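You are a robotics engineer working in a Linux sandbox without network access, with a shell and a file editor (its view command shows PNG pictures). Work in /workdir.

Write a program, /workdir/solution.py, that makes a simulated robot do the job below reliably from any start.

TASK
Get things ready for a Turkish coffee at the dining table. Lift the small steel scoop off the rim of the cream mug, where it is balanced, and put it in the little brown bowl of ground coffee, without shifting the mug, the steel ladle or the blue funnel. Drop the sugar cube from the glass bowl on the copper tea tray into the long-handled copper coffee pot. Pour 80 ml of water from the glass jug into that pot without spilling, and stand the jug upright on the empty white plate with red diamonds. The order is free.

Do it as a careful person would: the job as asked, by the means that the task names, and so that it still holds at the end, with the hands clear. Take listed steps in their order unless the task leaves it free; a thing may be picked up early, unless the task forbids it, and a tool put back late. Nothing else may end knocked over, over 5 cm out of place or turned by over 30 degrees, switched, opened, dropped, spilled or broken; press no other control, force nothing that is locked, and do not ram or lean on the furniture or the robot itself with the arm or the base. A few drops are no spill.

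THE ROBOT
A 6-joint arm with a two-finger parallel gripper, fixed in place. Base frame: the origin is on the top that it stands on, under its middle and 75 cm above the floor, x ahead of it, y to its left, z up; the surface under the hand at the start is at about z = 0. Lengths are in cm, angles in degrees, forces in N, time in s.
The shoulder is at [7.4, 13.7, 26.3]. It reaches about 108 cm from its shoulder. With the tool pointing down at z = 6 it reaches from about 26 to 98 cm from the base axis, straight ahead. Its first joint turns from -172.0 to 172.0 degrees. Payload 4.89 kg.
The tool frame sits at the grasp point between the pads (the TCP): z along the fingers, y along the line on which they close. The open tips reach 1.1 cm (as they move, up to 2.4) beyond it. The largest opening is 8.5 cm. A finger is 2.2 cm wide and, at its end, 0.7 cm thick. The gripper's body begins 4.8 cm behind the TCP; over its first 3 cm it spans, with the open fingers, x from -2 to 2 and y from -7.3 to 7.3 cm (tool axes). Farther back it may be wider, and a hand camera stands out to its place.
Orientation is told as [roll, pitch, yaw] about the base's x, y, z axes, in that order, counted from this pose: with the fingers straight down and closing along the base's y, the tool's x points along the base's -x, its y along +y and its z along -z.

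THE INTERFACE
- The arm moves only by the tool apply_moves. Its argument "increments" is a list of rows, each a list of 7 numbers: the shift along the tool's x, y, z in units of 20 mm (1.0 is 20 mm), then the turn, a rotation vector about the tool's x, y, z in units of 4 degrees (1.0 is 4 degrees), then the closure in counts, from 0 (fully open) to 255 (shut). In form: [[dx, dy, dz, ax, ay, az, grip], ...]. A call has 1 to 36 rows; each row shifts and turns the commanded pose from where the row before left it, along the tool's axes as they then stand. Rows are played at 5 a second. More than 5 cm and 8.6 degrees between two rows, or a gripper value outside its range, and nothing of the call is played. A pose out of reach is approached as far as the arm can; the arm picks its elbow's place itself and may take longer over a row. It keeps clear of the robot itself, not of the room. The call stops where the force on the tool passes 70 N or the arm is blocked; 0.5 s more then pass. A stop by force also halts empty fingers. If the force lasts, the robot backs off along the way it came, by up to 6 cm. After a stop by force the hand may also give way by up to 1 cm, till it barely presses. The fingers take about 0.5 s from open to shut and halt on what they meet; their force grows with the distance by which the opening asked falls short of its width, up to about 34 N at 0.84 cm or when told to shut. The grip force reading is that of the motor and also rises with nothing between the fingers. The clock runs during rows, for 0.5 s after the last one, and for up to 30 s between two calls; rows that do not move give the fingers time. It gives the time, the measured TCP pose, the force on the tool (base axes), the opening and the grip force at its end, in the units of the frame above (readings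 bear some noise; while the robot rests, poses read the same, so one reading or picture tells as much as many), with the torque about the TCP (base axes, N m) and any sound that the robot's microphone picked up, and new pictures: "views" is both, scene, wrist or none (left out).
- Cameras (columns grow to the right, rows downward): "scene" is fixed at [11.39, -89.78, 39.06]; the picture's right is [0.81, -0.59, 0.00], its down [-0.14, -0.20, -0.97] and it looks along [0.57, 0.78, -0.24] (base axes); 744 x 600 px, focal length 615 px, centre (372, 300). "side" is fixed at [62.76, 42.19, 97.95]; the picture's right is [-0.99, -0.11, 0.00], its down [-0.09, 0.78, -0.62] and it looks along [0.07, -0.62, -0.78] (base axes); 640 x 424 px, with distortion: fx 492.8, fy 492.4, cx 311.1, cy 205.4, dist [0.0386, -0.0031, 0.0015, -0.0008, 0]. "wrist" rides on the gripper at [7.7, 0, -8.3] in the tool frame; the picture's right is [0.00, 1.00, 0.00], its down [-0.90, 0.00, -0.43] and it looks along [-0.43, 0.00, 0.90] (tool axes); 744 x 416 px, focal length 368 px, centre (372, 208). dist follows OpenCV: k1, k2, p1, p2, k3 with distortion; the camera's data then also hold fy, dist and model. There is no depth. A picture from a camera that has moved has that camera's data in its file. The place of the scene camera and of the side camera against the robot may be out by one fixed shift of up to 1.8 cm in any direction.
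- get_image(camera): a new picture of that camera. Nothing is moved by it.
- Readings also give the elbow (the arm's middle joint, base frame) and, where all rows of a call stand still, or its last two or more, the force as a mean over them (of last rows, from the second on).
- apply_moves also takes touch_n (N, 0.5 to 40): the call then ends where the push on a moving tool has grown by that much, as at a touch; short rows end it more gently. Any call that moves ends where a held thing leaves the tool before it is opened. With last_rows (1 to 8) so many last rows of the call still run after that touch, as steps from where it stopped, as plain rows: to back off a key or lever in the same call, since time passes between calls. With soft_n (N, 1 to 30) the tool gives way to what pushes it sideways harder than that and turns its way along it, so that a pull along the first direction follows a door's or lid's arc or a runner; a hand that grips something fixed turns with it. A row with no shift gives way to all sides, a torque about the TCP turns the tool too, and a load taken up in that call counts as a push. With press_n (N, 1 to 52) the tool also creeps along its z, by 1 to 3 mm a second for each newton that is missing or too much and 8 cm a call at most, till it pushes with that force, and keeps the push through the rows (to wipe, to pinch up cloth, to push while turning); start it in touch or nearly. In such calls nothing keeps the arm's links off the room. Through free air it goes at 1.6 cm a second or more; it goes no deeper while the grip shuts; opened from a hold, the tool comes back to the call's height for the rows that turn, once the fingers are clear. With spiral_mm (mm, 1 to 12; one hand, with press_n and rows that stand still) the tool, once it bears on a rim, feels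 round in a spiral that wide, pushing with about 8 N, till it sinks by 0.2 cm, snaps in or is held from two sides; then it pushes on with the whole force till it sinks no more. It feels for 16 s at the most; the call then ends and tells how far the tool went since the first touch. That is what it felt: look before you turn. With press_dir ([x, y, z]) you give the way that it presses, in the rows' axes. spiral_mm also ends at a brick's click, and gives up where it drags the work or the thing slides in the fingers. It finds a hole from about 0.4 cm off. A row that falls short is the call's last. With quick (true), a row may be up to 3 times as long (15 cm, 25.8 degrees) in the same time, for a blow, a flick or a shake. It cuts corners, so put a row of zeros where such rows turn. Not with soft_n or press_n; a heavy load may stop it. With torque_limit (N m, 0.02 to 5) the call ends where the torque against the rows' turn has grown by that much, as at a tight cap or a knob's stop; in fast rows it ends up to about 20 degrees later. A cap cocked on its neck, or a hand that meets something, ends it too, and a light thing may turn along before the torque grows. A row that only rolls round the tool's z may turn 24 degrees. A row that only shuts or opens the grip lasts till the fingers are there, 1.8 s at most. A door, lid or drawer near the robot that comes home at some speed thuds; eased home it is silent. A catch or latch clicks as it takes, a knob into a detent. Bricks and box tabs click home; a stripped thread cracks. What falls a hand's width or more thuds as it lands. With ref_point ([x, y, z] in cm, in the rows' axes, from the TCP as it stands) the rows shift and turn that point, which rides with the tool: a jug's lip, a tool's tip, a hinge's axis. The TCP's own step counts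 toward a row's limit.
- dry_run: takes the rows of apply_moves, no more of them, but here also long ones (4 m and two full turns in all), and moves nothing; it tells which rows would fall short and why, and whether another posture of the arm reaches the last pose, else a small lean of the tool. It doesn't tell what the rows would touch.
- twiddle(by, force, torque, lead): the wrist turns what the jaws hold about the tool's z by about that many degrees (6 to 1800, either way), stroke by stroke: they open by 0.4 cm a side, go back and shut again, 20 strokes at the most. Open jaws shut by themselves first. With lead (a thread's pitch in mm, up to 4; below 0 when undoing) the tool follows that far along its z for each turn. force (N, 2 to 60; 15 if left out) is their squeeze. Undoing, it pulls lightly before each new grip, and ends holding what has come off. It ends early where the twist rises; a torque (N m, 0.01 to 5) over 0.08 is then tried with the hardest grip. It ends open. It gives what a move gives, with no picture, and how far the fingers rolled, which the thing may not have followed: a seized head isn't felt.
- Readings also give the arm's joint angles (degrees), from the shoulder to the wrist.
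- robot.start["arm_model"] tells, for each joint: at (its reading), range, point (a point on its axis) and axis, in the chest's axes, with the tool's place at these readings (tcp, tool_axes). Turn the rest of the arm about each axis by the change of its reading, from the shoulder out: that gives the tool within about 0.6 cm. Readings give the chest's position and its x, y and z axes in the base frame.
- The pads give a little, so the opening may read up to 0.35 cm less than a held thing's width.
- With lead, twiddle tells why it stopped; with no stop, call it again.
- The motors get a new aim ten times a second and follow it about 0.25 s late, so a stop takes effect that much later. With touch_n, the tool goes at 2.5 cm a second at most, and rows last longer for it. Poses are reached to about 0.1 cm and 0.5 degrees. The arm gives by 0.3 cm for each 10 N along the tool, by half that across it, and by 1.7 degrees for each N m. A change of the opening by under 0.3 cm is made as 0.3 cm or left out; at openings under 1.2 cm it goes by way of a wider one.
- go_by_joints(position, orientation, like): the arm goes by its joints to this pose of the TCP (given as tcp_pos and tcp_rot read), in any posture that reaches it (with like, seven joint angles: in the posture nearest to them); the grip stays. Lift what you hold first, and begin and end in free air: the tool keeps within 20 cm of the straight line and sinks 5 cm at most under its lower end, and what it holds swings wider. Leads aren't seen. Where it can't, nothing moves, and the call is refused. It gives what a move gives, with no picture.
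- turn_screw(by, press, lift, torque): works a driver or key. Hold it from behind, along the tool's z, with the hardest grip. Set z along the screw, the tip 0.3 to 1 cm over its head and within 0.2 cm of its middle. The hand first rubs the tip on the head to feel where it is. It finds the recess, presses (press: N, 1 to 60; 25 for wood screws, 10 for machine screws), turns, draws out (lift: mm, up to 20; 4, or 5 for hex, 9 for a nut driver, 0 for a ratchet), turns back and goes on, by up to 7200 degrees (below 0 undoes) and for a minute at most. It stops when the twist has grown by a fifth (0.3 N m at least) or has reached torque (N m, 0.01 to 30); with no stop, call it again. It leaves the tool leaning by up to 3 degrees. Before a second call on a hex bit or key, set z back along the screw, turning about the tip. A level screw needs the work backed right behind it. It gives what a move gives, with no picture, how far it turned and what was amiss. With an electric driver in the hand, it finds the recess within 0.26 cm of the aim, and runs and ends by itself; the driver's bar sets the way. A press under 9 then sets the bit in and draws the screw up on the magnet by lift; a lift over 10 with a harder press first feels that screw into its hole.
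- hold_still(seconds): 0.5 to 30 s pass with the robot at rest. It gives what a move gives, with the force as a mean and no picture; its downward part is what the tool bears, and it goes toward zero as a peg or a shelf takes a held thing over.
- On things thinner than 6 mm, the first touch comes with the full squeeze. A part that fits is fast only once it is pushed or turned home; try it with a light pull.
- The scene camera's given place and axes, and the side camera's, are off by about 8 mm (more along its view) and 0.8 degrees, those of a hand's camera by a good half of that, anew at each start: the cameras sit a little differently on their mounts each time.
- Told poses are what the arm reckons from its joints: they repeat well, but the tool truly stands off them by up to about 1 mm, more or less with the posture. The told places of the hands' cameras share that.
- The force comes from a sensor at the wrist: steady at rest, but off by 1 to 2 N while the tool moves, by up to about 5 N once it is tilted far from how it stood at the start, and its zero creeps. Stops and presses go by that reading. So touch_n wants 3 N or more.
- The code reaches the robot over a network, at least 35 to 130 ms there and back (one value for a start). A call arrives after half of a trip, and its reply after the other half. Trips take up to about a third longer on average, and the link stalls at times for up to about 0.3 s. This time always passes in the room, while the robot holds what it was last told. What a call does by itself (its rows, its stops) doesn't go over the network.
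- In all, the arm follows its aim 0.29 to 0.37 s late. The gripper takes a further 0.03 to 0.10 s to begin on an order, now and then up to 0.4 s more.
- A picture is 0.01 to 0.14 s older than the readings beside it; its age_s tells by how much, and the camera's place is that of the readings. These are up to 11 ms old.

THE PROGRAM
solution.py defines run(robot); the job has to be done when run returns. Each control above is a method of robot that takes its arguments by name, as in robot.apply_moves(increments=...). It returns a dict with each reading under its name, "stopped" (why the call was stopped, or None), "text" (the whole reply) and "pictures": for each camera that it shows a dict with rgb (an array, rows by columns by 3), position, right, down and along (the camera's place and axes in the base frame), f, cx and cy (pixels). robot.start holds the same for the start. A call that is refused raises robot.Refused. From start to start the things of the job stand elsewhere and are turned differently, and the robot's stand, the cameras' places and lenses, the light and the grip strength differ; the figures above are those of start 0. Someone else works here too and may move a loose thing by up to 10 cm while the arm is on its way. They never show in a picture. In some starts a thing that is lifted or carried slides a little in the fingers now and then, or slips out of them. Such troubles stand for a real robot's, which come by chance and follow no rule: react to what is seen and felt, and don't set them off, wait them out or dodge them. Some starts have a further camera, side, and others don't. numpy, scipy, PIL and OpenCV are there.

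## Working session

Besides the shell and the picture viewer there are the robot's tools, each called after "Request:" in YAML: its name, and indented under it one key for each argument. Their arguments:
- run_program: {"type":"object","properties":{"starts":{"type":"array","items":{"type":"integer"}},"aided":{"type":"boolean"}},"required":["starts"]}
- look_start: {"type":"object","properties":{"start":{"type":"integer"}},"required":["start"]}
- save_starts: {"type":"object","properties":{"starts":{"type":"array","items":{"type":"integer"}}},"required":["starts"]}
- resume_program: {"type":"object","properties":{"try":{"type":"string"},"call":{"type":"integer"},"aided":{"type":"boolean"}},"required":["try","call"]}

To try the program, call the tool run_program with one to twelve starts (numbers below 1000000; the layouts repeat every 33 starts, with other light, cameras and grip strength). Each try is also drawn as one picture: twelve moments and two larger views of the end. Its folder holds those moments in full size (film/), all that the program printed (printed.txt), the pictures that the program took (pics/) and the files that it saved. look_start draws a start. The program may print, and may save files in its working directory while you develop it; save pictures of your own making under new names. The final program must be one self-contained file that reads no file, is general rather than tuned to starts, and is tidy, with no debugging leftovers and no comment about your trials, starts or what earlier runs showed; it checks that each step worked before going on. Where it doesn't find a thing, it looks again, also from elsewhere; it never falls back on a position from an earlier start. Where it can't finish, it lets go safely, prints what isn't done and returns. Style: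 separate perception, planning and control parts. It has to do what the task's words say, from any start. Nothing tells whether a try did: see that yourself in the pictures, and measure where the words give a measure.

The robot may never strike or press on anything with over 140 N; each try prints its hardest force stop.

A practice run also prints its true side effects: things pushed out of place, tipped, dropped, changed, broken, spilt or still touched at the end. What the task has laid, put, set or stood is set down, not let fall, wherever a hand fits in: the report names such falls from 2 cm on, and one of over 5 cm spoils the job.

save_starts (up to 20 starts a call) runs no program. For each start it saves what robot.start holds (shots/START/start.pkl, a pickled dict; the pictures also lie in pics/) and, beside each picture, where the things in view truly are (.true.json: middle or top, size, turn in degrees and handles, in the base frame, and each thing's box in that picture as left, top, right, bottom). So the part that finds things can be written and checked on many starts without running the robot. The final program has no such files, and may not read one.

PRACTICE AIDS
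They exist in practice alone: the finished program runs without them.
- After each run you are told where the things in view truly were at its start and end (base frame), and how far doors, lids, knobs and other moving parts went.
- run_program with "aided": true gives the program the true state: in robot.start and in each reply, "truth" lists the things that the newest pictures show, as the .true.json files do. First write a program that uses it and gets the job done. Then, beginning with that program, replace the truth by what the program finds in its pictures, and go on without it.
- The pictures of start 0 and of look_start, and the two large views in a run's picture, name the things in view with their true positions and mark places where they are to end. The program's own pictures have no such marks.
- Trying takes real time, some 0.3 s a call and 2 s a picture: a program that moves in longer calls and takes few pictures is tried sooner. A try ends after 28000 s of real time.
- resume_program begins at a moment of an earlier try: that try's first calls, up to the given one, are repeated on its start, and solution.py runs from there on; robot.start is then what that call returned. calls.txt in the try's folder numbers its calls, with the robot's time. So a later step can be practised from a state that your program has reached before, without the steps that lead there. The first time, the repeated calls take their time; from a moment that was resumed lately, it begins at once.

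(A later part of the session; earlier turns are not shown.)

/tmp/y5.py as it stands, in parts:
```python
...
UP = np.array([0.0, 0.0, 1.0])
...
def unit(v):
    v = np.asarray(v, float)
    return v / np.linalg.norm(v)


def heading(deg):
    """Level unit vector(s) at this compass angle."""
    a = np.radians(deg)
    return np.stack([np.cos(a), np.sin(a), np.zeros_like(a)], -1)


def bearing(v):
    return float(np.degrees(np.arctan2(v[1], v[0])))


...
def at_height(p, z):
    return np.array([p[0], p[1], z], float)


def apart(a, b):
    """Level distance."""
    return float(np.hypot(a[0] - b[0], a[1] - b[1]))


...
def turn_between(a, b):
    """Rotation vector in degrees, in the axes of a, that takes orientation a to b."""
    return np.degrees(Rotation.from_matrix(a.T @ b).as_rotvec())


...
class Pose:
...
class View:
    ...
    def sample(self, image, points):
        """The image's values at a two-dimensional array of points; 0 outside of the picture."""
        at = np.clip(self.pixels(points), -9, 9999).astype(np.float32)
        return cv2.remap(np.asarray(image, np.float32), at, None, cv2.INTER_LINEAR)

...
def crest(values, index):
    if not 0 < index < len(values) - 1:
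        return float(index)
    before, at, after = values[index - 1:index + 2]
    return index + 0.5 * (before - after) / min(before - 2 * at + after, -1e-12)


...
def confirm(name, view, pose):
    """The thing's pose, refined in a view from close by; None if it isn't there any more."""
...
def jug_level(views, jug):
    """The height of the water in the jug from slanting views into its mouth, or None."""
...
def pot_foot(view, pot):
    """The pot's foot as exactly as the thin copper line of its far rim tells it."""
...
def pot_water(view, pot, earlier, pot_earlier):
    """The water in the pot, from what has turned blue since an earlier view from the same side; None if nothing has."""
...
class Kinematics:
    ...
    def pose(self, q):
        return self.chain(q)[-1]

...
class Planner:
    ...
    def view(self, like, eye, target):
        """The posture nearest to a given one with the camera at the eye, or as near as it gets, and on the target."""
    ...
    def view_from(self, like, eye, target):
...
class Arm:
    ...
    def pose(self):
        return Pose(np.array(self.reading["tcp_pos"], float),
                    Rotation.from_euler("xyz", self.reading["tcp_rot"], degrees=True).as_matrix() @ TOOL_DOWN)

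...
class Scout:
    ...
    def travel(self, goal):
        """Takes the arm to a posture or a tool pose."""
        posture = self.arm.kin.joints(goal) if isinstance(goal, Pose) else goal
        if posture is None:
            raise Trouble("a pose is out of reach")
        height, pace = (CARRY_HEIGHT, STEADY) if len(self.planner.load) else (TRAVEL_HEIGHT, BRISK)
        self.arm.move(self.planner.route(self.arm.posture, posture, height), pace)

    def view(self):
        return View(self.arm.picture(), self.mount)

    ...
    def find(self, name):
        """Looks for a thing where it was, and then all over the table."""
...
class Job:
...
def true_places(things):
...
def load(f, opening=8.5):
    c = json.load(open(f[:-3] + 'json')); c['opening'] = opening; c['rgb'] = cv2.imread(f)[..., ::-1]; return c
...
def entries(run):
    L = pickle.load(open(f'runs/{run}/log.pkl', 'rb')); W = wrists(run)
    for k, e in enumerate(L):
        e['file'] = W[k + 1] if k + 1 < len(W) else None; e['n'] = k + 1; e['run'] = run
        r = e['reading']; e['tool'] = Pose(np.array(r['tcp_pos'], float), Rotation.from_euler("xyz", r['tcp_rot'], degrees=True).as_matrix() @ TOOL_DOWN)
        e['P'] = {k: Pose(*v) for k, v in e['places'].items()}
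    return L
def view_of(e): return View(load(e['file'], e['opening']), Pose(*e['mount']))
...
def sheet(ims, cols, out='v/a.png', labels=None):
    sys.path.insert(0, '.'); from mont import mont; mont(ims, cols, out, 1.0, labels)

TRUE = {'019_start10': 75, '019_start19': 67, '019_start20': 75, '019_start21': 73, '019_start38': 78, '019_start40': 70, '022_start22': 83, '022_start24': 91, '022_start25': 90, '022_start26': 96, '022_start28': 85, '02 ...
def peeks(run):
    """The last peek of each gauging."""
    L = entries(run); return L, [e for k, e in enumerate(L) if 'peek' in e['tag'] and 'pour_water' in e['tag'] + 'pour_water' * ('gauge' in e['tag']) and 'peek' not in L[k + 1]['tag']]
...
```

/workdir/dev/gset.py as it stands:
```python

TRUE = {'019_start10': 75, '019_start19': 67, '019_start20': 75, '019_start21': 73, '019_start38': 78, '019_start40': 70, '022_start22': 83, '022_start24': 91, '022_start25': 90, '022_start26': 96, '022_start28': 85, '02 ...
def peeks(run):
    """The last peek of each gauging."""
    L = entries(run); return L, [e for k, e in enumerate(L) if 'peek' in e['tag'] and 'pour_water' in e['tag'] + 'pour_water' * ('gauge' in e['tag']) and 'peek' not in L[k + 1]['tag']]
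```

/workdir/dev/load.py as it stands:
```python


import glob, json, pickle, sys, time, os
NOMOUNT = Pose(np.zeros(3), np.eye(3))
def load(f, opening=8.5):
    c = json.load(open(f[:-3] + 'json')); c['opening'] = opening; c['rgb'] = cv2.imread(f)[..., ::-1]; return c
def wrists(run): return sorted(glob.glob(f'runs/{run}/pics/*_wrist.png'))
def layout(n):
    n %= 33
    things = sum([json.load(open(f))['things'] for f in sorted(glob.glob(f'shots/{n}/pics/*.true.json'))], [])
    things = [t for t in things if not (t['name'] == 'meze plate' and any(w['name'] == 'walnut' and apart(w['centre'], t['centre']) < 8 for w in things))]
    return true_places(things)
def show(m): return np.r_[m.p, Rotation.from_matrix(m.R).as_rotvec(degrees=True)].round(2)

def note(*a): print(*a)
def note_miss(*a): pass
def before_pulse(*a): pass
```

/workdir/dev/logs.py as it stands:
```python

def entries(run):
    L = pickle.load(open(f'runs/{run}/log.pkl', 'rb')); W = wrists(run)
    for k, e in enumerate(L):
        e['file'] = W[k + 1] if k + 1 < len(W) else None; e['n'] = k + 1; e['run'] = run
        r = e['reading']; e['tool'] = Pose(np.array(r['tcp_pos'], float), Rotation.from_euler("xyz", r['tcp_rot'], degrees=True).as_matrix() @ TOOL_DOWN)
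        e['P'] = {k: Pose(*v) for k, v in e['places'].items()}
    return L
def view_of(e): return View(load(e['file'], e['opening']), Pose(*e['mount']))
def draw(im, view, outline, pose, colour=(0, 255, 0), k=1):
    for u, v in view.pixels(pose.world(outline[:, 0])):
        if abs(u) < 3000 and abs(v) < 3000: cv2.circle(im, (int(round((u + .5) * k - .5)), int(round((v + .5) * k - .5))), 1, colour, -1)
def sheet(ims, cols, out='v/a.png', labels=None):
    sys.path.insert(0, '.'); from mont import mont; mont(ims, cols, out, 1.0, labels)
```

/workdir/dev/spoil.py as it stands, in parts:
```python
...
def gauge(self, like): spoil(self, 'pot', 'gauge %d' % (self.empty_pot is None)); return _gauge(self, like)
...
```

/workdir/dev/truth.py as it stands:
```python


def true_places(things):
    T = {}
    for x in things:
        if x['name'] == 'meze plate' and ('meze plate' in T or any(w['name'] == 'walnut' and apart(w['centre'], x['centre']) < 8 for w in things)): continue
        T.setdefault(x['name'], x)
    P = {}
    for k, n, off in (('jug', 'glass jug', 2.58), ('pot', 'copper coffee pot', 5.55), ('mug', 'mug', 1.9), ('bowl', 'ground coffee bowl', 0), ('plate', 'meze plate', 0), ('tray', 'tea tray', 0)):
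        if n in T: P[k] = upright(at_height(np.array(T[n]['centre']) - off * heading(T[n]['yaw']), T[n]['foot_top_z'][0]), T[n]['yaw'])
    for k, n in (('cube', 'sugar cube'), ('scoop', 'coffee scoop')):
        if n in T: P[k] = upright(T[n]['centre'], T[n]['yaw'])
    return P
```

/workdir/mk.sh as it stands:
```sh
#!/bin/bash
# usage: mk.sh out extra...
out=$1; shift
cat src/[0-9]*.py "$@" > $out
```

View /workdir/v/a.png

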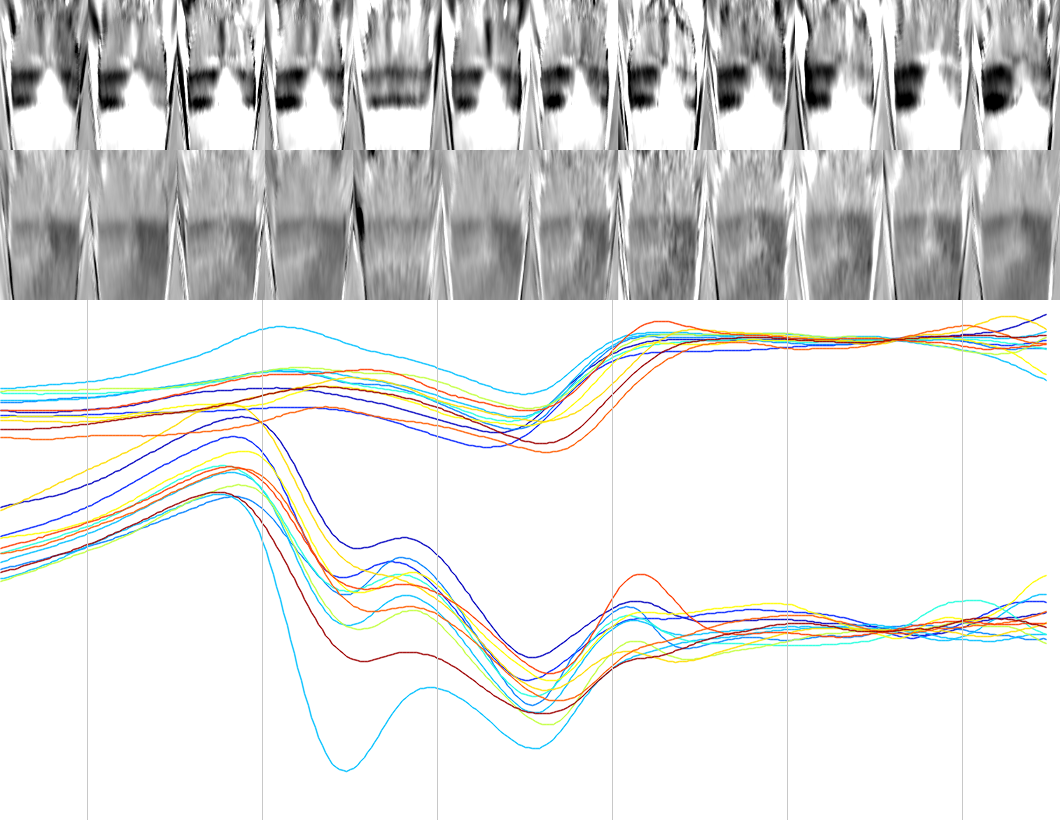

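```bash
cd /workdir; grep -E "POURED|stand_jug" runs/022_start26/notes.txt | cut -c1-70; awk '$2>180 && $2<200' runs/022_start26/calls.txt; printf 'def run(robot):\n    robot.hold_still(seconds=1)\n' > solution.py
```

```text
145 POURED 39.7 of 49.6 onset 65.83 -> was 66.49 tilts [59.45, 60.95, 
164 POURED 29.4 of 40.3 onset 68.12 -> was 68.94 tilts [61.47, 62.97, 
183 POURED 13.7 of 10.9 onset 70.15 -> was 69.74 tilts [63.39, 64.89, 
192 pic 33 ule_as_main/_run_code/stand_jug/carry2/carry/sight 0.47
196 pic 34 dule_as_main/_run_code/stand_jug/carry2/carry/peek 0.47
198 pic 35 dule_as_main/_run_code/stand_jug/carry2/carry/peek 0.47
201 pic 36 dule_as_main/_run_code/stand_jug/carry2/carry/peek 0.47
204 pic 37 dule_as_main/_run_code/stand_jug/carry2/carry/peek 0.47
206 pic 38 dule_as_main/_run_code/stand_jug/carry2/carry/peek 0.47
211 pic 39 ule_as_main/_run_code/stand_jug/carry2/carry/sight 0.47
228 pic 40 _run_module_as_main/_run_code/stand_jug/look 8.47
80 180.2 s apply_moves
81 183.4 s apply_moves
82 183.5 s get_image
83 191.6 s apply_moves
84 191.7 s get_image
85 196.5 s apply_moves
86 196.6 s get_image
87 198.4 s apply_moves
88 198.5 s get_image
```

Request:
resume_program:
  try: "022_start26"
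  call: 82
  aided: true

```text
start 26: the program ran to its end; ended at 185 s after 1 calls; force stops 0; side effects: water jug is still touched; picture: runs/023_start26/film.png
truly, at the start (base frame, cm): ladle middle [111.0, -27.0, 4.8], turned 90.0 degrees; funnel middle [122.0, -26.0, 6.7], turned 90.0 degrees; mug middle [101.0, -27.8, 5.2], turned -90.0 degrees; coffee scoop middle [101.0, -24.3, 9.9], turned 90.0 degrees; ground coffee bowl middle [85.8, -24.0, 1.5], turned -111.0 degrees; sugar cube middle [46.1, -39.4, 1.5], turned 4.0 degrees; copper coffee pot middle [71.5, -43.0, 5.3], turned 180.0 degrees; glass jug middle [70.3, -9.9, 8.5], turned 1.0 degrees; meze plate middle [41.0, -4.1, 1.3], turned 97.0 degrees
truly, at the end (base frame, cm): ladle middle [111.0, -27.0, 4.8], turned 90.0 degrees; funnel middle [122.0, -26.0, 6.7], turned 90.0 degrees; mug middle [101.0, -27.8, 5.2], turned -90.0 degrees; coffee scoop middle [101.0, -24.3, 9.9], turned 90.0 degrees; ground coffee bowl middle [85.8, -24.0, 1.5], turned -111.0 degrees; sugar cube middle [46.1, -39.4, 1.5], turned 4.0 degrees; copper coffee pot middle [71.5, -43.0, 5.3], turned 180.0 degrees; glass jug middle [66.7, -55.7, 21.5], turned -10.0 degrees; meze plate middle [41.0, -4.1, 1.3], turned 97.0 degrees; walnut middle [52.8, -63.0, 2.6], turned 90.0 degrees; walnut middle [50.0, -60.2, 2.6], turned -180.0 degrees; walnut middle [50.0, -65.8, 2.6], turned 0.0 degrees; meze plate middle [50.0, -63.0, 1.3], turned 0.0 degrees; tea spoon middle [55.5, -36.1, 0.6], turned 90.0 degrees; walnut middle [47.2, -63.0, 2.6], turned -90.0 degrees; sugar bowl middle [47.0, -38.5, 2.0], turned 0.0 degrees
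truly, parts that move: coffee mill crank turns from 0 (shut) to 360 (open) degrees: -0 at the start, -0 to -0 on the way, -0 at the end
```

```bash
cd /workdir; cat > /tmp/x5.py <<'EOF'
out = {}
for run in TRUE:
    L = entries(run); e = [e for e in L if 'stand_jug/look' in e['tag']][-1]; T = true_places(e['truth'])
    calls = [l.split() for l in open(f'runs/{run}/calls.txt') if l[0].isdigit()]; n = [int(c[0]) for c in calls if c[3] == 'get_image' and 0 <= float(c[1]) - e['reading']['t'] + 0.06 < 0.6][0]
    out[tuple(np.round(e['reading']['tcp_pos'], 1).tolist())] = run, [m.tolist() for m in e['mount']], {k: (v[0].tolist(), v[1].tolist()) for k, v in e['places'].items()}
    print(run, n, end='; ')
st = pickle.load(open('shots/0/start.pkl', 'rb'))
open('dev/state.py', 'w').write(f"\nSTATES = {out!r}\nMODEL = {json.loads(json.dumps(st['arm_model'], default=lambda a: a.tolist()))!r}\n")
EOF
./mk.sh /tmp/y5.py dev/truth.py dev/load.py dev/logs.py dev/gset.py /tmp/x5.py && python3 /tmp/y5.py
cat > dev/probe.py <<'EOF'


def run(robot):
    name, mount, places = STATES[min(STATES, key=lambda k: np.linalg.norm(np.subtract(k, robot.start['tcp_pos'])))]
    robot.start['arm_model'] = MODEL; job = Job(robot); JOB.append(job); sc = job.scout
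    sc.mount = Pose(*map(np.array, mount)); job.places.update({k: Pose(*map(np.array, v)) for k, v in places.items()})
    jug = sc.find('jug'); print(name, 'jug level', [round(jug_level([v], jug) or 0, 3) for v in sc.closeups[1:]], jug.p.round(2))
    pot = sc.find('pot')
    for side in (60, 120, 240, 300):
        target = pot.p + 5 * UP; d = heading(pot.yaw + side); eye = target + 23 * (np.cos(np.radians(36)) * UP + np.sin(np.radians(36)) * d)
        q = job.planner.view_from(job.arm.posture, eye, target)
        if q is not None: sc.travel(q); sc.view()
EOF
./mk.sh solution.py dev/truth.py dev/log.py dev/state.py dev/probe.py
```

```text
019_start10 77; 019_start19 69; 019_start20 72; 019_start21 76; 019_start38 72; 019_start40 73; 022_start22 138; 022_start24 102; 022_start25 134; 022_start26 109; 022_start28 104; 022_start30 110; 
```

```bash
cd /workdir; cat > /tmp/x5.py <<'EOF'
ims = []
for run in ('022_start26', '019_start19'):
    L, P = peeks(run); ims += [cv2.imread(P[0]['file']), cv2.imread(P[-1]['file'])]
sheet([cv2.resize(i, None, fx=.72, fy=.72, interpolation=cv2.INTER_AREA) for i in ims], 2)
for run, ml in sorted(TRUE.items(), key=lambda i: i[1]):
    L = entries(run); A = [e for e in L if 'look_round/find' in e['tag'] and e['tag'].endswith('look')]; B = [e for e in L if 'drop_cube' in e['tag'] and e['tag'].endswith('look')]
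    T = true_places(B[0]['truth'])['pot']; side = lambda E: [v for v in map(view_of, E) if 8 < apart(v.pose.p, T.p) < 12 and abs(v.pose.p[2] - 31) < 1][0]
    va, vb = side(A[:6]), side(B[:3]); pa, pb = (confirm('pot', v, T) or T for v in (va, vb))
    L, P = peeks(run); v0, v1 = view_of(P[0]), view_of(P[-1]); p0, p1 = (confirm('pot', v, T) or T for v in (v0, v1))
    print(run, ml, 'peek', round(pot_water(v1, p1, v0, p0), 1), 'side', round(pot_water(vb, pb, va, pa) or 0, 1), 'roll', round(np.linalg.norm(turn_between(va.pose.R, vb.pose.R))))
EOF
./mk.sh /tmp/y5.py dev/truth.py dev/load.py dev/logs.py dev/gset.py /tmp/x5.py && python3 /tmp/y5.py
```

```text
019_start19 67 peek 70.9 side 70.0 roll 117
019_start40 70 peek 70.3 side 70.9 roll 102
019_start21 73 peek 73.3 side 69.8 roll 117
019_start10 75 peek 74.6 side 70.8 roll 0
019_start20 75 peek 77.0 side 73.0 roll 102
019_start38 78 peek 73.6 side 71.8 roll 0
022_start22 83 peek 78.4 side 74.4 roll 116
022_start28 85 peek 80.9 side 77.2 roll 116
022_start30 86 peek 86.3 side 75.1 roll 85
022_start25 90 peek 86.7 side 77.3 roll 117
022_start24 91 peek 80.6 side 80.3 roll 71
022_start26 96 peek 83.0 side 82.1 roll 0
```

View /workdir/v/a.png

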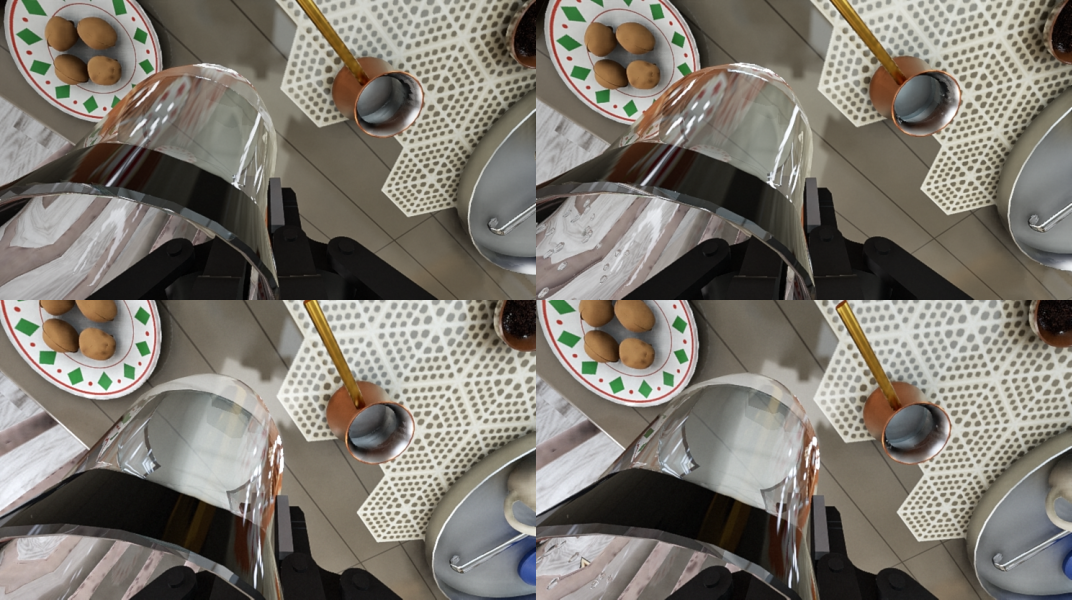

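```bash
cd /workdir; cat > /tmp/x5.py <<'EOF'
D = []
for run, ml in sorted(TRUE.items(), key=lambda i: i[1]):
    L, P = peeks(run); T = true_places(P[-1]['truth'])['pot']
    A = [e for e in L if 'look_round/find' in e['tag'] and e['tag'].endswith('look')]; B = [e for e in L if 'drop_cube' in e['tag'] and e['tag'].endswith('look')]
    side = lambda E: [v for v in map(view_of, E) if 8 < apart(v.pose.p, T.p) < 12 and abs(v.pose.p[2] - 31) < 1][0]
    item = dict(run=run, ml=ml, T=T)
    for key, vs in (('peek', [view_of(e) for e in P]), ('side', [side(A[:6]), side(B[:3])])):
        item[key] = [(v, confirm('pot', v, T) or T) for v in vs]
    D.append(item)
pickle.dump(D, open('/tmp/gauge.pkl', 'wb'))
EOF
./mk.sh /tmp/y5.py dev/truth.py dev/load.py dev/logs.py dev/gset.py /tmp/x5.py && python3 /tmp/y5.py
cat > /tmp/x6.py <<'EOF'
D = pickle.load(open('/tmp/gauge.pkl', 'rb')); ml = np.array([d['ml'] for d in D], float); H = np.arange(-1.0, 4.0, 0.02)
def wall(v, f, im, half=45): return v.sample(im, f + 3.9 * heading(bearing(f - v.pose.p) + np.linspace(-half, half, 61)) + H[:, None, None] * UP)
def step(prof, lo, hi, sig, sign=1, order=1):
    r = sign * gaussian_filter1d(prof, sig / .02, order=order); r[(H < lo) | (H > hi)] = -9; return H[0] + .02 * crest(r, int(np.argmax(r)))
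def report(name, x):
    x = np.array(x); b, a = np.polyfit(ml, x, 1); res = (x - a - b * ml) / b
    print(f'{name:28s} at80 {a + 80 * b:.3f} ml/cm {1 / b:5.0f} sd {res.std(ddof=2):4.1f}', res.round().astype(int))
for key in ('peek', 'side'):
    F = {}
    for d in D:
        (va, pa), (vb, pb) = d[key][0], d[key][-1]; fa, fb = pot_foot(va, pa), pot_foot(vb, pb)
        W = lambda im: (wall(vb, fb, im(vb)) - wall(va, fa, im(va))).mean(1)
        w, l, r = W(lambda v: v.warmth), W(lambda v: v.light), W(lambda v: v.logs[..., 0]); wb = wall(vb, fb, vb.warmth).mean(1); lb = wall(vb, fb, vb.light).mean(1); la = wall(va, fa, va.light).mean(1); wa = wall(va, fa, va.warmth).mean(1)
        f = {'warm .15': step(w, 1.2, 2.8, .15), 'warm .3': step(w, 1.2, 2.8, .3), 'warm .05': step(w, 1.2, 2.8, .05), 'warm raw': step(wb, 1.2, 2.8, .15), 'light': step(l, 1.4, 2.8, .12), 'red': step(r, 1.4, 2.8, .12), 'light trough': step(l, 1.1, 2.3, .2, 1, 2), 'warm trough': step(w, 1.1, 2.3, .2, 1, 2)}
        fl = step(l, -.5, .8, .12, -1); fw = step(wb, -.5, 1, .15, 1, 2); fe = step(la, -.5, 1, .15, 1); dirn = unit(at_height(fb - vb.pose.p, 0)); t = np.tan(np.radians(31 if key == 'peek' else 25))
        for n in ('warm .15', 'light', 'red'):
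            f[n + ' - floorL'] = f[n] - fl; f[n + ' - floorW'] = f[n] - fw; f[n + ' - floorE'] = f[n] - fe; f[n + ' outline'] = f[n] + (fb - pb.p) @ dirn / t
        for n, x in f.items(): F.setdefault(n, []).append(x)
    for n, x in F.items(): report(key + ' ' + n, x)
EOF
./mk.sh /tmp/y6.py dev/truth.py dev/load.py dev/logs.py dev/gset.py /tmp/x6.py && python3 /tmp/y6.py
```

```text
peek warm .15                at80 1.844 ml/cm    87 sd  4.9 [ 1 -2  0  0  2 -5 -1 -1 11  6 -5 -4]
peek warm .3                 at80 1.879 ml/cm    95 sd  5.5 [ 2 -4  0 -1  4 -4 -1 -3  9  9 -9 -2]
peek warm .05                at80 1.824 ml/cm    82 sd  5.5 [ 1 -1 -1 -1  2 -6 -1  1 14  4 -4 -6]
peek warm raw                at80 1.833 ml/cm    90 sd  4.8 [ 2 -2 -1  0  4 -6  0 -2 10  5 -6 -2]
peek light                   at80 1.832 ml/cm   193 sd  6.1 [ 7  2 -7 -3  0 -5  0  2 -4 12  3 -7]
peek red                     at80 1.832 ml/cm   158 sd  4.7 [ 5  0 -5 -2  1 -5  0  1 -1 10  1 -6]
peek light trough            at80 1.551 ml/cm   187 sd  5.5 [ 3 -4 -3  0  5 -6  3  3 -5  8  5 -9]
peek warm trough             at80 1.534 ml/cm    94 sd  5.1 [ 1 -5  0  1  4 -7 -1  1  9  6 -5 -5]
peek warm .15 - floorL       at80 1.663 ml/cm    95 sd  4.8 [-4 -1  1  1  4 -1 -3 -4 11  1 -6 -1]
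peek warm .15 - floorW       at80 1.103 ml/cm    57 sd 10.7 [ -8 -11  17  13 -10   8  10  -9  -8   4  -9   4]
peek warm .15 - floorE       at80 1.557 ml/cm    56 sd 12.8 [  6   7 -36   7   9   3   1   0   9   1  -4  -3]
peek warm .15 outline        at80 1.937 ml/cm    71 sd  7.6 [ -4   4  -4   6  -6   0   5  -3  13   7 -13  -4]
peek light - floorL          at80 1.652 ml/cm   238 sd  4.8 [-4  6 -6  0  5  5 -4 -3 -6  2  5  0]
peek light - floorW          at80 1.092 ml/cm    89 sd 17.1 [-10 -14  23  19 -18  16  16 -12 -25   5  -7   7]
peek light - floorE          at80 1.546 ml/cm    87 sd 20.4 [ 12  14 -59   9  12   7   3   2   1   1   1  -3]
peek light outline           at80 1.926 ml/cm   127 sd 10.7 [ -5  11 -13  10 -15   3  10  -2   5  13 -14  -5]
peek red - floorL            at80 1.651 ml/cm   187 sd  3.3 [-4  3 -3  1  5  4 -4 -3 -2  2  2 -1]
peek red - floorW            at80 1.091 ml/cm    80 sd 15.5 [ -9 -14  21  17 -16  14  15 -11 -22   5  -7   6]
peek red - floorE            at80 1.545 ml/cm    79 sd 18.3 [ 11  12 -53   9  11   6   3   2   2   1   0  -3]
peek red outline             at80 1.925 ml/cm   111 sd  9.4 [ -5   8 -10   9 -12   3   9  -2   6  12 -13  -5]
side warm .15                at80 1.761 ml/cm   110 sd  3.3 [ 4  3 -3 -3  3 -3 -3  1 -3 -3  4  3]
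side warm .3                 at80 1.822 ml/cm   112 sd  3.4 [ 4  2 -1 -2  2 -6 -3  4 -2 -2  4  2]
side warm .05                at80 1.740 ml/cm   107 sd  3.2 [ 4  2 -4 -3  2 -2 -3  2 -3 -2  4  2]
side warm raw                at80 1.768 ml/cm   107 sd  3.1 [ 3  3 -3 -3  2 -2 -3  2 -2 -3  3  3]
side light                   at80 1.772 ml/cm   101 sd  3.4 [ 4  2 -5 -2  2  0 -4  2 -2 -3  5  1]
side red                     at80 1.769 ml/cm   102 sd  3.4 [ 4  2 -5 -2  2 -1 -4  2 -2 -3  5  2]
side light trough            at80 1.507 ml/cm   114 sd  3.3 [ 3  3 -3 -1  1 -2 -3  4 -4 -4  3  3]
side warm trough             at80 1.449 ml/cm   125 sd  5.0 [ 5  2  0 -2  1 -5 -1 -1 -9 -4  7  6]
side warm .15 - floorL       at80 1.666 ml/cm   128 sd  5.0 [ 4  3 -5 -2  5 -7 -4  4 -2 -3  8  0]
side warm .15 - floorW       at80 1.074 ml/cm   113 sd 31.4 [ 33 -30  33 -35  28 -36  28 -30 -35  15  15  14]
side warm .15 - floorE       at80 1.639 ml/cm   118 sd  4.9 [ 4  4 -3 -2  2 -9 -3  6 -2 -3  8 -1]
side warm .15 outline        at80 1.696 ml/cm    98 sd  4.7 [ 3  3 -4  2 -2 -7 -5  3  9  1 -4  0]
side light - floorL          at80 1.677 ml/cm   116 sd  5.0 [ 4  3 -7 -2  4 -3 -6  4 -1 -3  9 -2]
side light - floorW          at80 1.084 ml/cm   103 sd 27.9 [ 31 -27  28 -32  25 -30  23 -27 -31  13  15  11]
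side light - floorE          at80 1.649 ml/cm   107 sd  4.7 [ 4  3 -5 -2  1 -5 -4  5 -1 -3  9 -2]
side light outline           at80 1.706 ml/cm    91 sd  4.5 [ 3  3 -6  2 -2 -4 -6  3  9  1 -2 -1]
side red - floorL            at80 1.674 ml/cm   117 sd  5.0 [ 4  3 -7 -2  4 -3 -5  4 -1 -3  9 -2]
side red - floorW            at80 1.082 ml/cm   105 sd 28.2 [ 31 -27  28 -32  25 -30  24 -28 -31  13  15  12]
side red - floorE            at80 1.647 ml/cm   108 sd  4.7 [ 4  3 -5 -2  1 -6 -4  6 -1 -3  8 -2]
side red outline             at80 1.704 ml/cm    92 sd  4.6 [ 3  3 -6  2 -2 -4 -6  3  9  1 -3 -1]
```

```bash
cd /workdir; ls; wc -l src/*.py; cat mk.sh; ls runs 2>/dev/null | tail -5; ls tries 2>/dev/null | tail
```

```text
dev
mk.sh
mont.py
pics
runs
shots
solution.py
src
start0
tt.py
v
  105 src/10_head.py
   30 src/15_things.py
  135 src/20_view.py
  117 src/30_find.py
   49 src/32_outline.py
  166 src/34_locate.py
   44 src/36_gauge.py
   78 src/40_kin.py
  317 src/50_plan.py
   95 src/60_arm.py
  425 src/70_job.py
 1561 total
#!/bin/bash
# usage: mk.sh out extra...
out=$1; shift
cat src/[0-9]*.py "$@" > $out
022_start25
022_start26
022_start28
022_start30
023_start26
```

```bash
cd /workdir; cat src/10_head.py src/15_things.py src/36_gauge.py
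```

```text
"""Gets things ready for a Turkish coffee: sugar and water into the pot, jug onto the plate, scoop into the bowl.

Parts: geometry, perception (pictures -> places), planning (places -> arm paths), control (paths -> robot calls)
and the job itself. Lengths are in cm, angles in degrees, forces in N, volumes in ml.
"""
from contextlib import suppress
from copy import copy
from dataclasses import dataclass
from itertools import product

import cv2
import numpy as np
from scipy.ndimage import gaussian_filter1d
from scipy.optimize import brentq, least_squares
from scipy.spatial.transform import Rotation


class Trouble(Exception):
    """A step could not be done as planned."""


# ======================================================================================================================
# Geometry
# ======================================================================================================================

UP = np.array([0.0, 0.0, 1.0])
TOOL_DOWN = np.diag([-1.0, 1.0, -1.0])


def unit(v):
    v = np.asarray(v, float)
    return v / np.linalg.norm(v)


def heading(deg):
    """Level unit vector(s) at this compass angle."""
    a = np.radians(deg)
    return np.stack([np.cos(a), np.sin(a), np.zeros_like(a)], -1)


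def bearing(v):
    return float(np.degrees(np.arctan2(v[1], v[0])))


def wrap(deg, period=360.0):
    return (deg + period / 2) % period - period / 2


def at_height(p, z):
    return np.array([p[0], p[1], z], float)


def apart(a, b):
    """Level distance."""
    return float(np.hypot(a[0] - b[0], a[1] - b[1]))


def turn(axis, deg):
    return cv2.Rodrigues(unit(axis) * np.radians(deg))[0]


def turn_between(a, b):
    """Rotation vector in degrees, in the axes of a, that takes orientation a to b."""
    return np.degrees(Rotation.from_matrix(a.T @ b).as_rotvec())


def tool_axes(z, y):
    """The orientation with the fingers along z, closing as nearly as possible along y."""
    z = unit(z)
    y = unit(y - z * np.dot(y, z))
    return np.column_stack([np.cross(y, z), y, z])


def eased(count):
    """Fractions of a way, from rest to rest."""
    return (1 - np.cos(np.pi * np.arange(1, count + 1) / count)) / 2


@dataclass
class Pose:
    p: np.ndarray
    R: np.ndarray

    @property
    def yaw(self):
        return bearing(self.R[:, 0])

    def world(self, local):
        return self.p + np.asarray(local, float) @ self.R.T

    def local(self, world):
        return (np.asarray(world, float) - self.p) @ self.R

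    def shifted(self, by):
        return Pose(self.p + by, self.R)

    def then(self, other):
        return Pose(self.world(other.p), self.R @ other.R)

    def inverse(self):
        return Pose(-self.p @ self.R, self.R.T)


def upright(p, yaw=0.0):
    return Pose(np.asarray(p, float), turn(UP, yaw))


# ======================================================================================================================
# The things of the job
# ======================================================================================================================

# A round thing's frame lies in the middle of its foot, with x toward its handle.
# The jug's wall has ten flats, and a corner under the handle.
JUG_PROFILE = np.array([(4.8, 0), (5.2, 2.5), (5.4, 5), (5.2, 8), (4.8, 11), (4.4, 14.5), (4.8, 17.1)])  # radius, z
JUG_HANDLE = np.array([(6.5, 14.4), (8.3, 14.2), (10, 14), (9.9, 11.5), (9.8, 9), (9.6, 6.6), (7.5, 5.9)])
JUG_RIM, JUG_HEIGHT = JUG_PROFILE[-1]
JUG_PINCH = np.array([4.35, 0, 12.8])
POT_RIM, POT_HEIGHT, POT_BELLY, POT_INSIDE, POT_FLOOR = 3.55, 8.3, 4.1, 3.9, 0.22
MUG_RIM, MUG_HEIGHT = 3.9, 9.9
BOWL_RIM, BOWL_HEIGHT = 4.4, 2.9
PLATE_RIM, PLATE_HEIGHT, PLATE_FLOOR = 8.5, 2.5, 1.0
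MILL_RIM, MILL_HEIGHT = 5.0, 16.9
TRAY_RIM, TRAY_HEIGHT, TEA_GLASS_HEIGHT = 14.5, 2.0, 10.0
# The cube's frame lies in the middle of its top.
CUBE_SIDE, CUBE_HEIGHT, CUBE_TOP = 1.6, 1.1, 1.8
# The scoop's frame lies half way along it, in the plane of its cup's rim and its handle's top, with x along the handle.
SCOOP_CUP, SCOOP_CUP_RIM, SCOOP_CUP_DEPTH, SCOOP_END, SCOOP_HANDLE = -4.35, 2.0, 1.7, 6.55, 0.95
# How it rests, in the frame of the mug or of its own cup's foot.
SCOOP_ON_MUG = Pose(np.array([1.55, 0, 10.65]), turn([0, 1, 0], 8.5))
SCOOP_ON_TABLE = Pose(np.array([4.3, 0, 1.2]), turn([0, 1, 0], 8.5))
WATER_WANTED = 80.0


def on_mug(scoop):
    return scoop.p[2] > MUG_HEIGHT / 2


def water_line(view, tint, foot, radius, heights, half_angle):
    """Height and clearness of the step from the water's blue to the dry wall, on a vessel's far side."""
    angles = bearing(foot - view.pose.p) + np.linspace(-half_angle, half_angle, 41)
    wall = foot + radius[:, None, None] * heading(angles) + heights[:, None, None] * UP
    step = heights[1] - heights[0]
    rises = np.sort(gaussian_filter1d(view.sample(tint, wall), 0.15 / step, axis=0, order=1) / step, axis=1)
    rise = rises[:, 8:-8].mean(1)
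    return heights[0] + step * crest(rise, int(np.argmax(rise))), float(rise.max())


def jug_level(views, jug):
    """The height of the water in the jug from slanting views into its mouth, or None."""
    heights = np.arange(1.5, 12, 0.02)
    radius = np.interp(heights, JUG_PROFILE[:, 1], JUG_PROFILE[:, 0]) - 0.35
    lines = [water_line(view, view.warmth, jug.p, radius, heights, 50) for view in views]
    levels = [level for level, clearness in lines if clearness > 0.08]
    return float(np.mean(levels)) if levels and np.ptp(levels) < 1.0 else None


def pot_foot(view, pot):
    """The pot's foot as exactly as the thin copper line of its far rim tells it."""
    feet = lifted(grid(pot.p, 0.4, 0.02), pot.p[2])
    arc = heading(bearing(pot.p - view.pose.p) + np.linspace(-80, 80, 41))
    inner, rim, outer = (view.sample(view.redness, feet.reshape(-1, 1, 3) + radius * arc + POT_HEIGHT * UP)
                         for radius in (3.2, 3.45, 3.7))
    ridge = np.clip(rim - (inner + outer) / 2, -0.1, 0.3).mean(1).reshape(feet.shape[:2])
    return feet[0, 0] + np.r_[summit(ridge) * 0.02, 0]


def seen_again(image, earlier, view, shift, z):
    """An image of an earlier view, laid over this view so that a level of the pot, shifted since, coincides."""
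    rows, columns = np.indices(image.shape)
    return earlier.sample(image, view.hit(np.dstack([columns, rows]), z) - shift)


def pot_water(view, pot, earlier, pot_earlier):
    """The water in the pot, from what has turned blue since an earlier view from the same side; None if nothing has."""
    foot = pot_foot(view, pot)
    tint = view.warmth - seen_again(earlier.warmth, earlier, view, foot - pot_foot(earlier, pot_earlier), 2.0)
    heights = np.arange(0.2, 4.0, 0.02)
    level, clearness = water_line(view, tint, foot, np.full(len(heights), POT_INSIDE), heights, 40)
    return np.pi * POT_INSIDE ** 2 * (level - POT_FLOOR) if clearness > 0.06 else None
```

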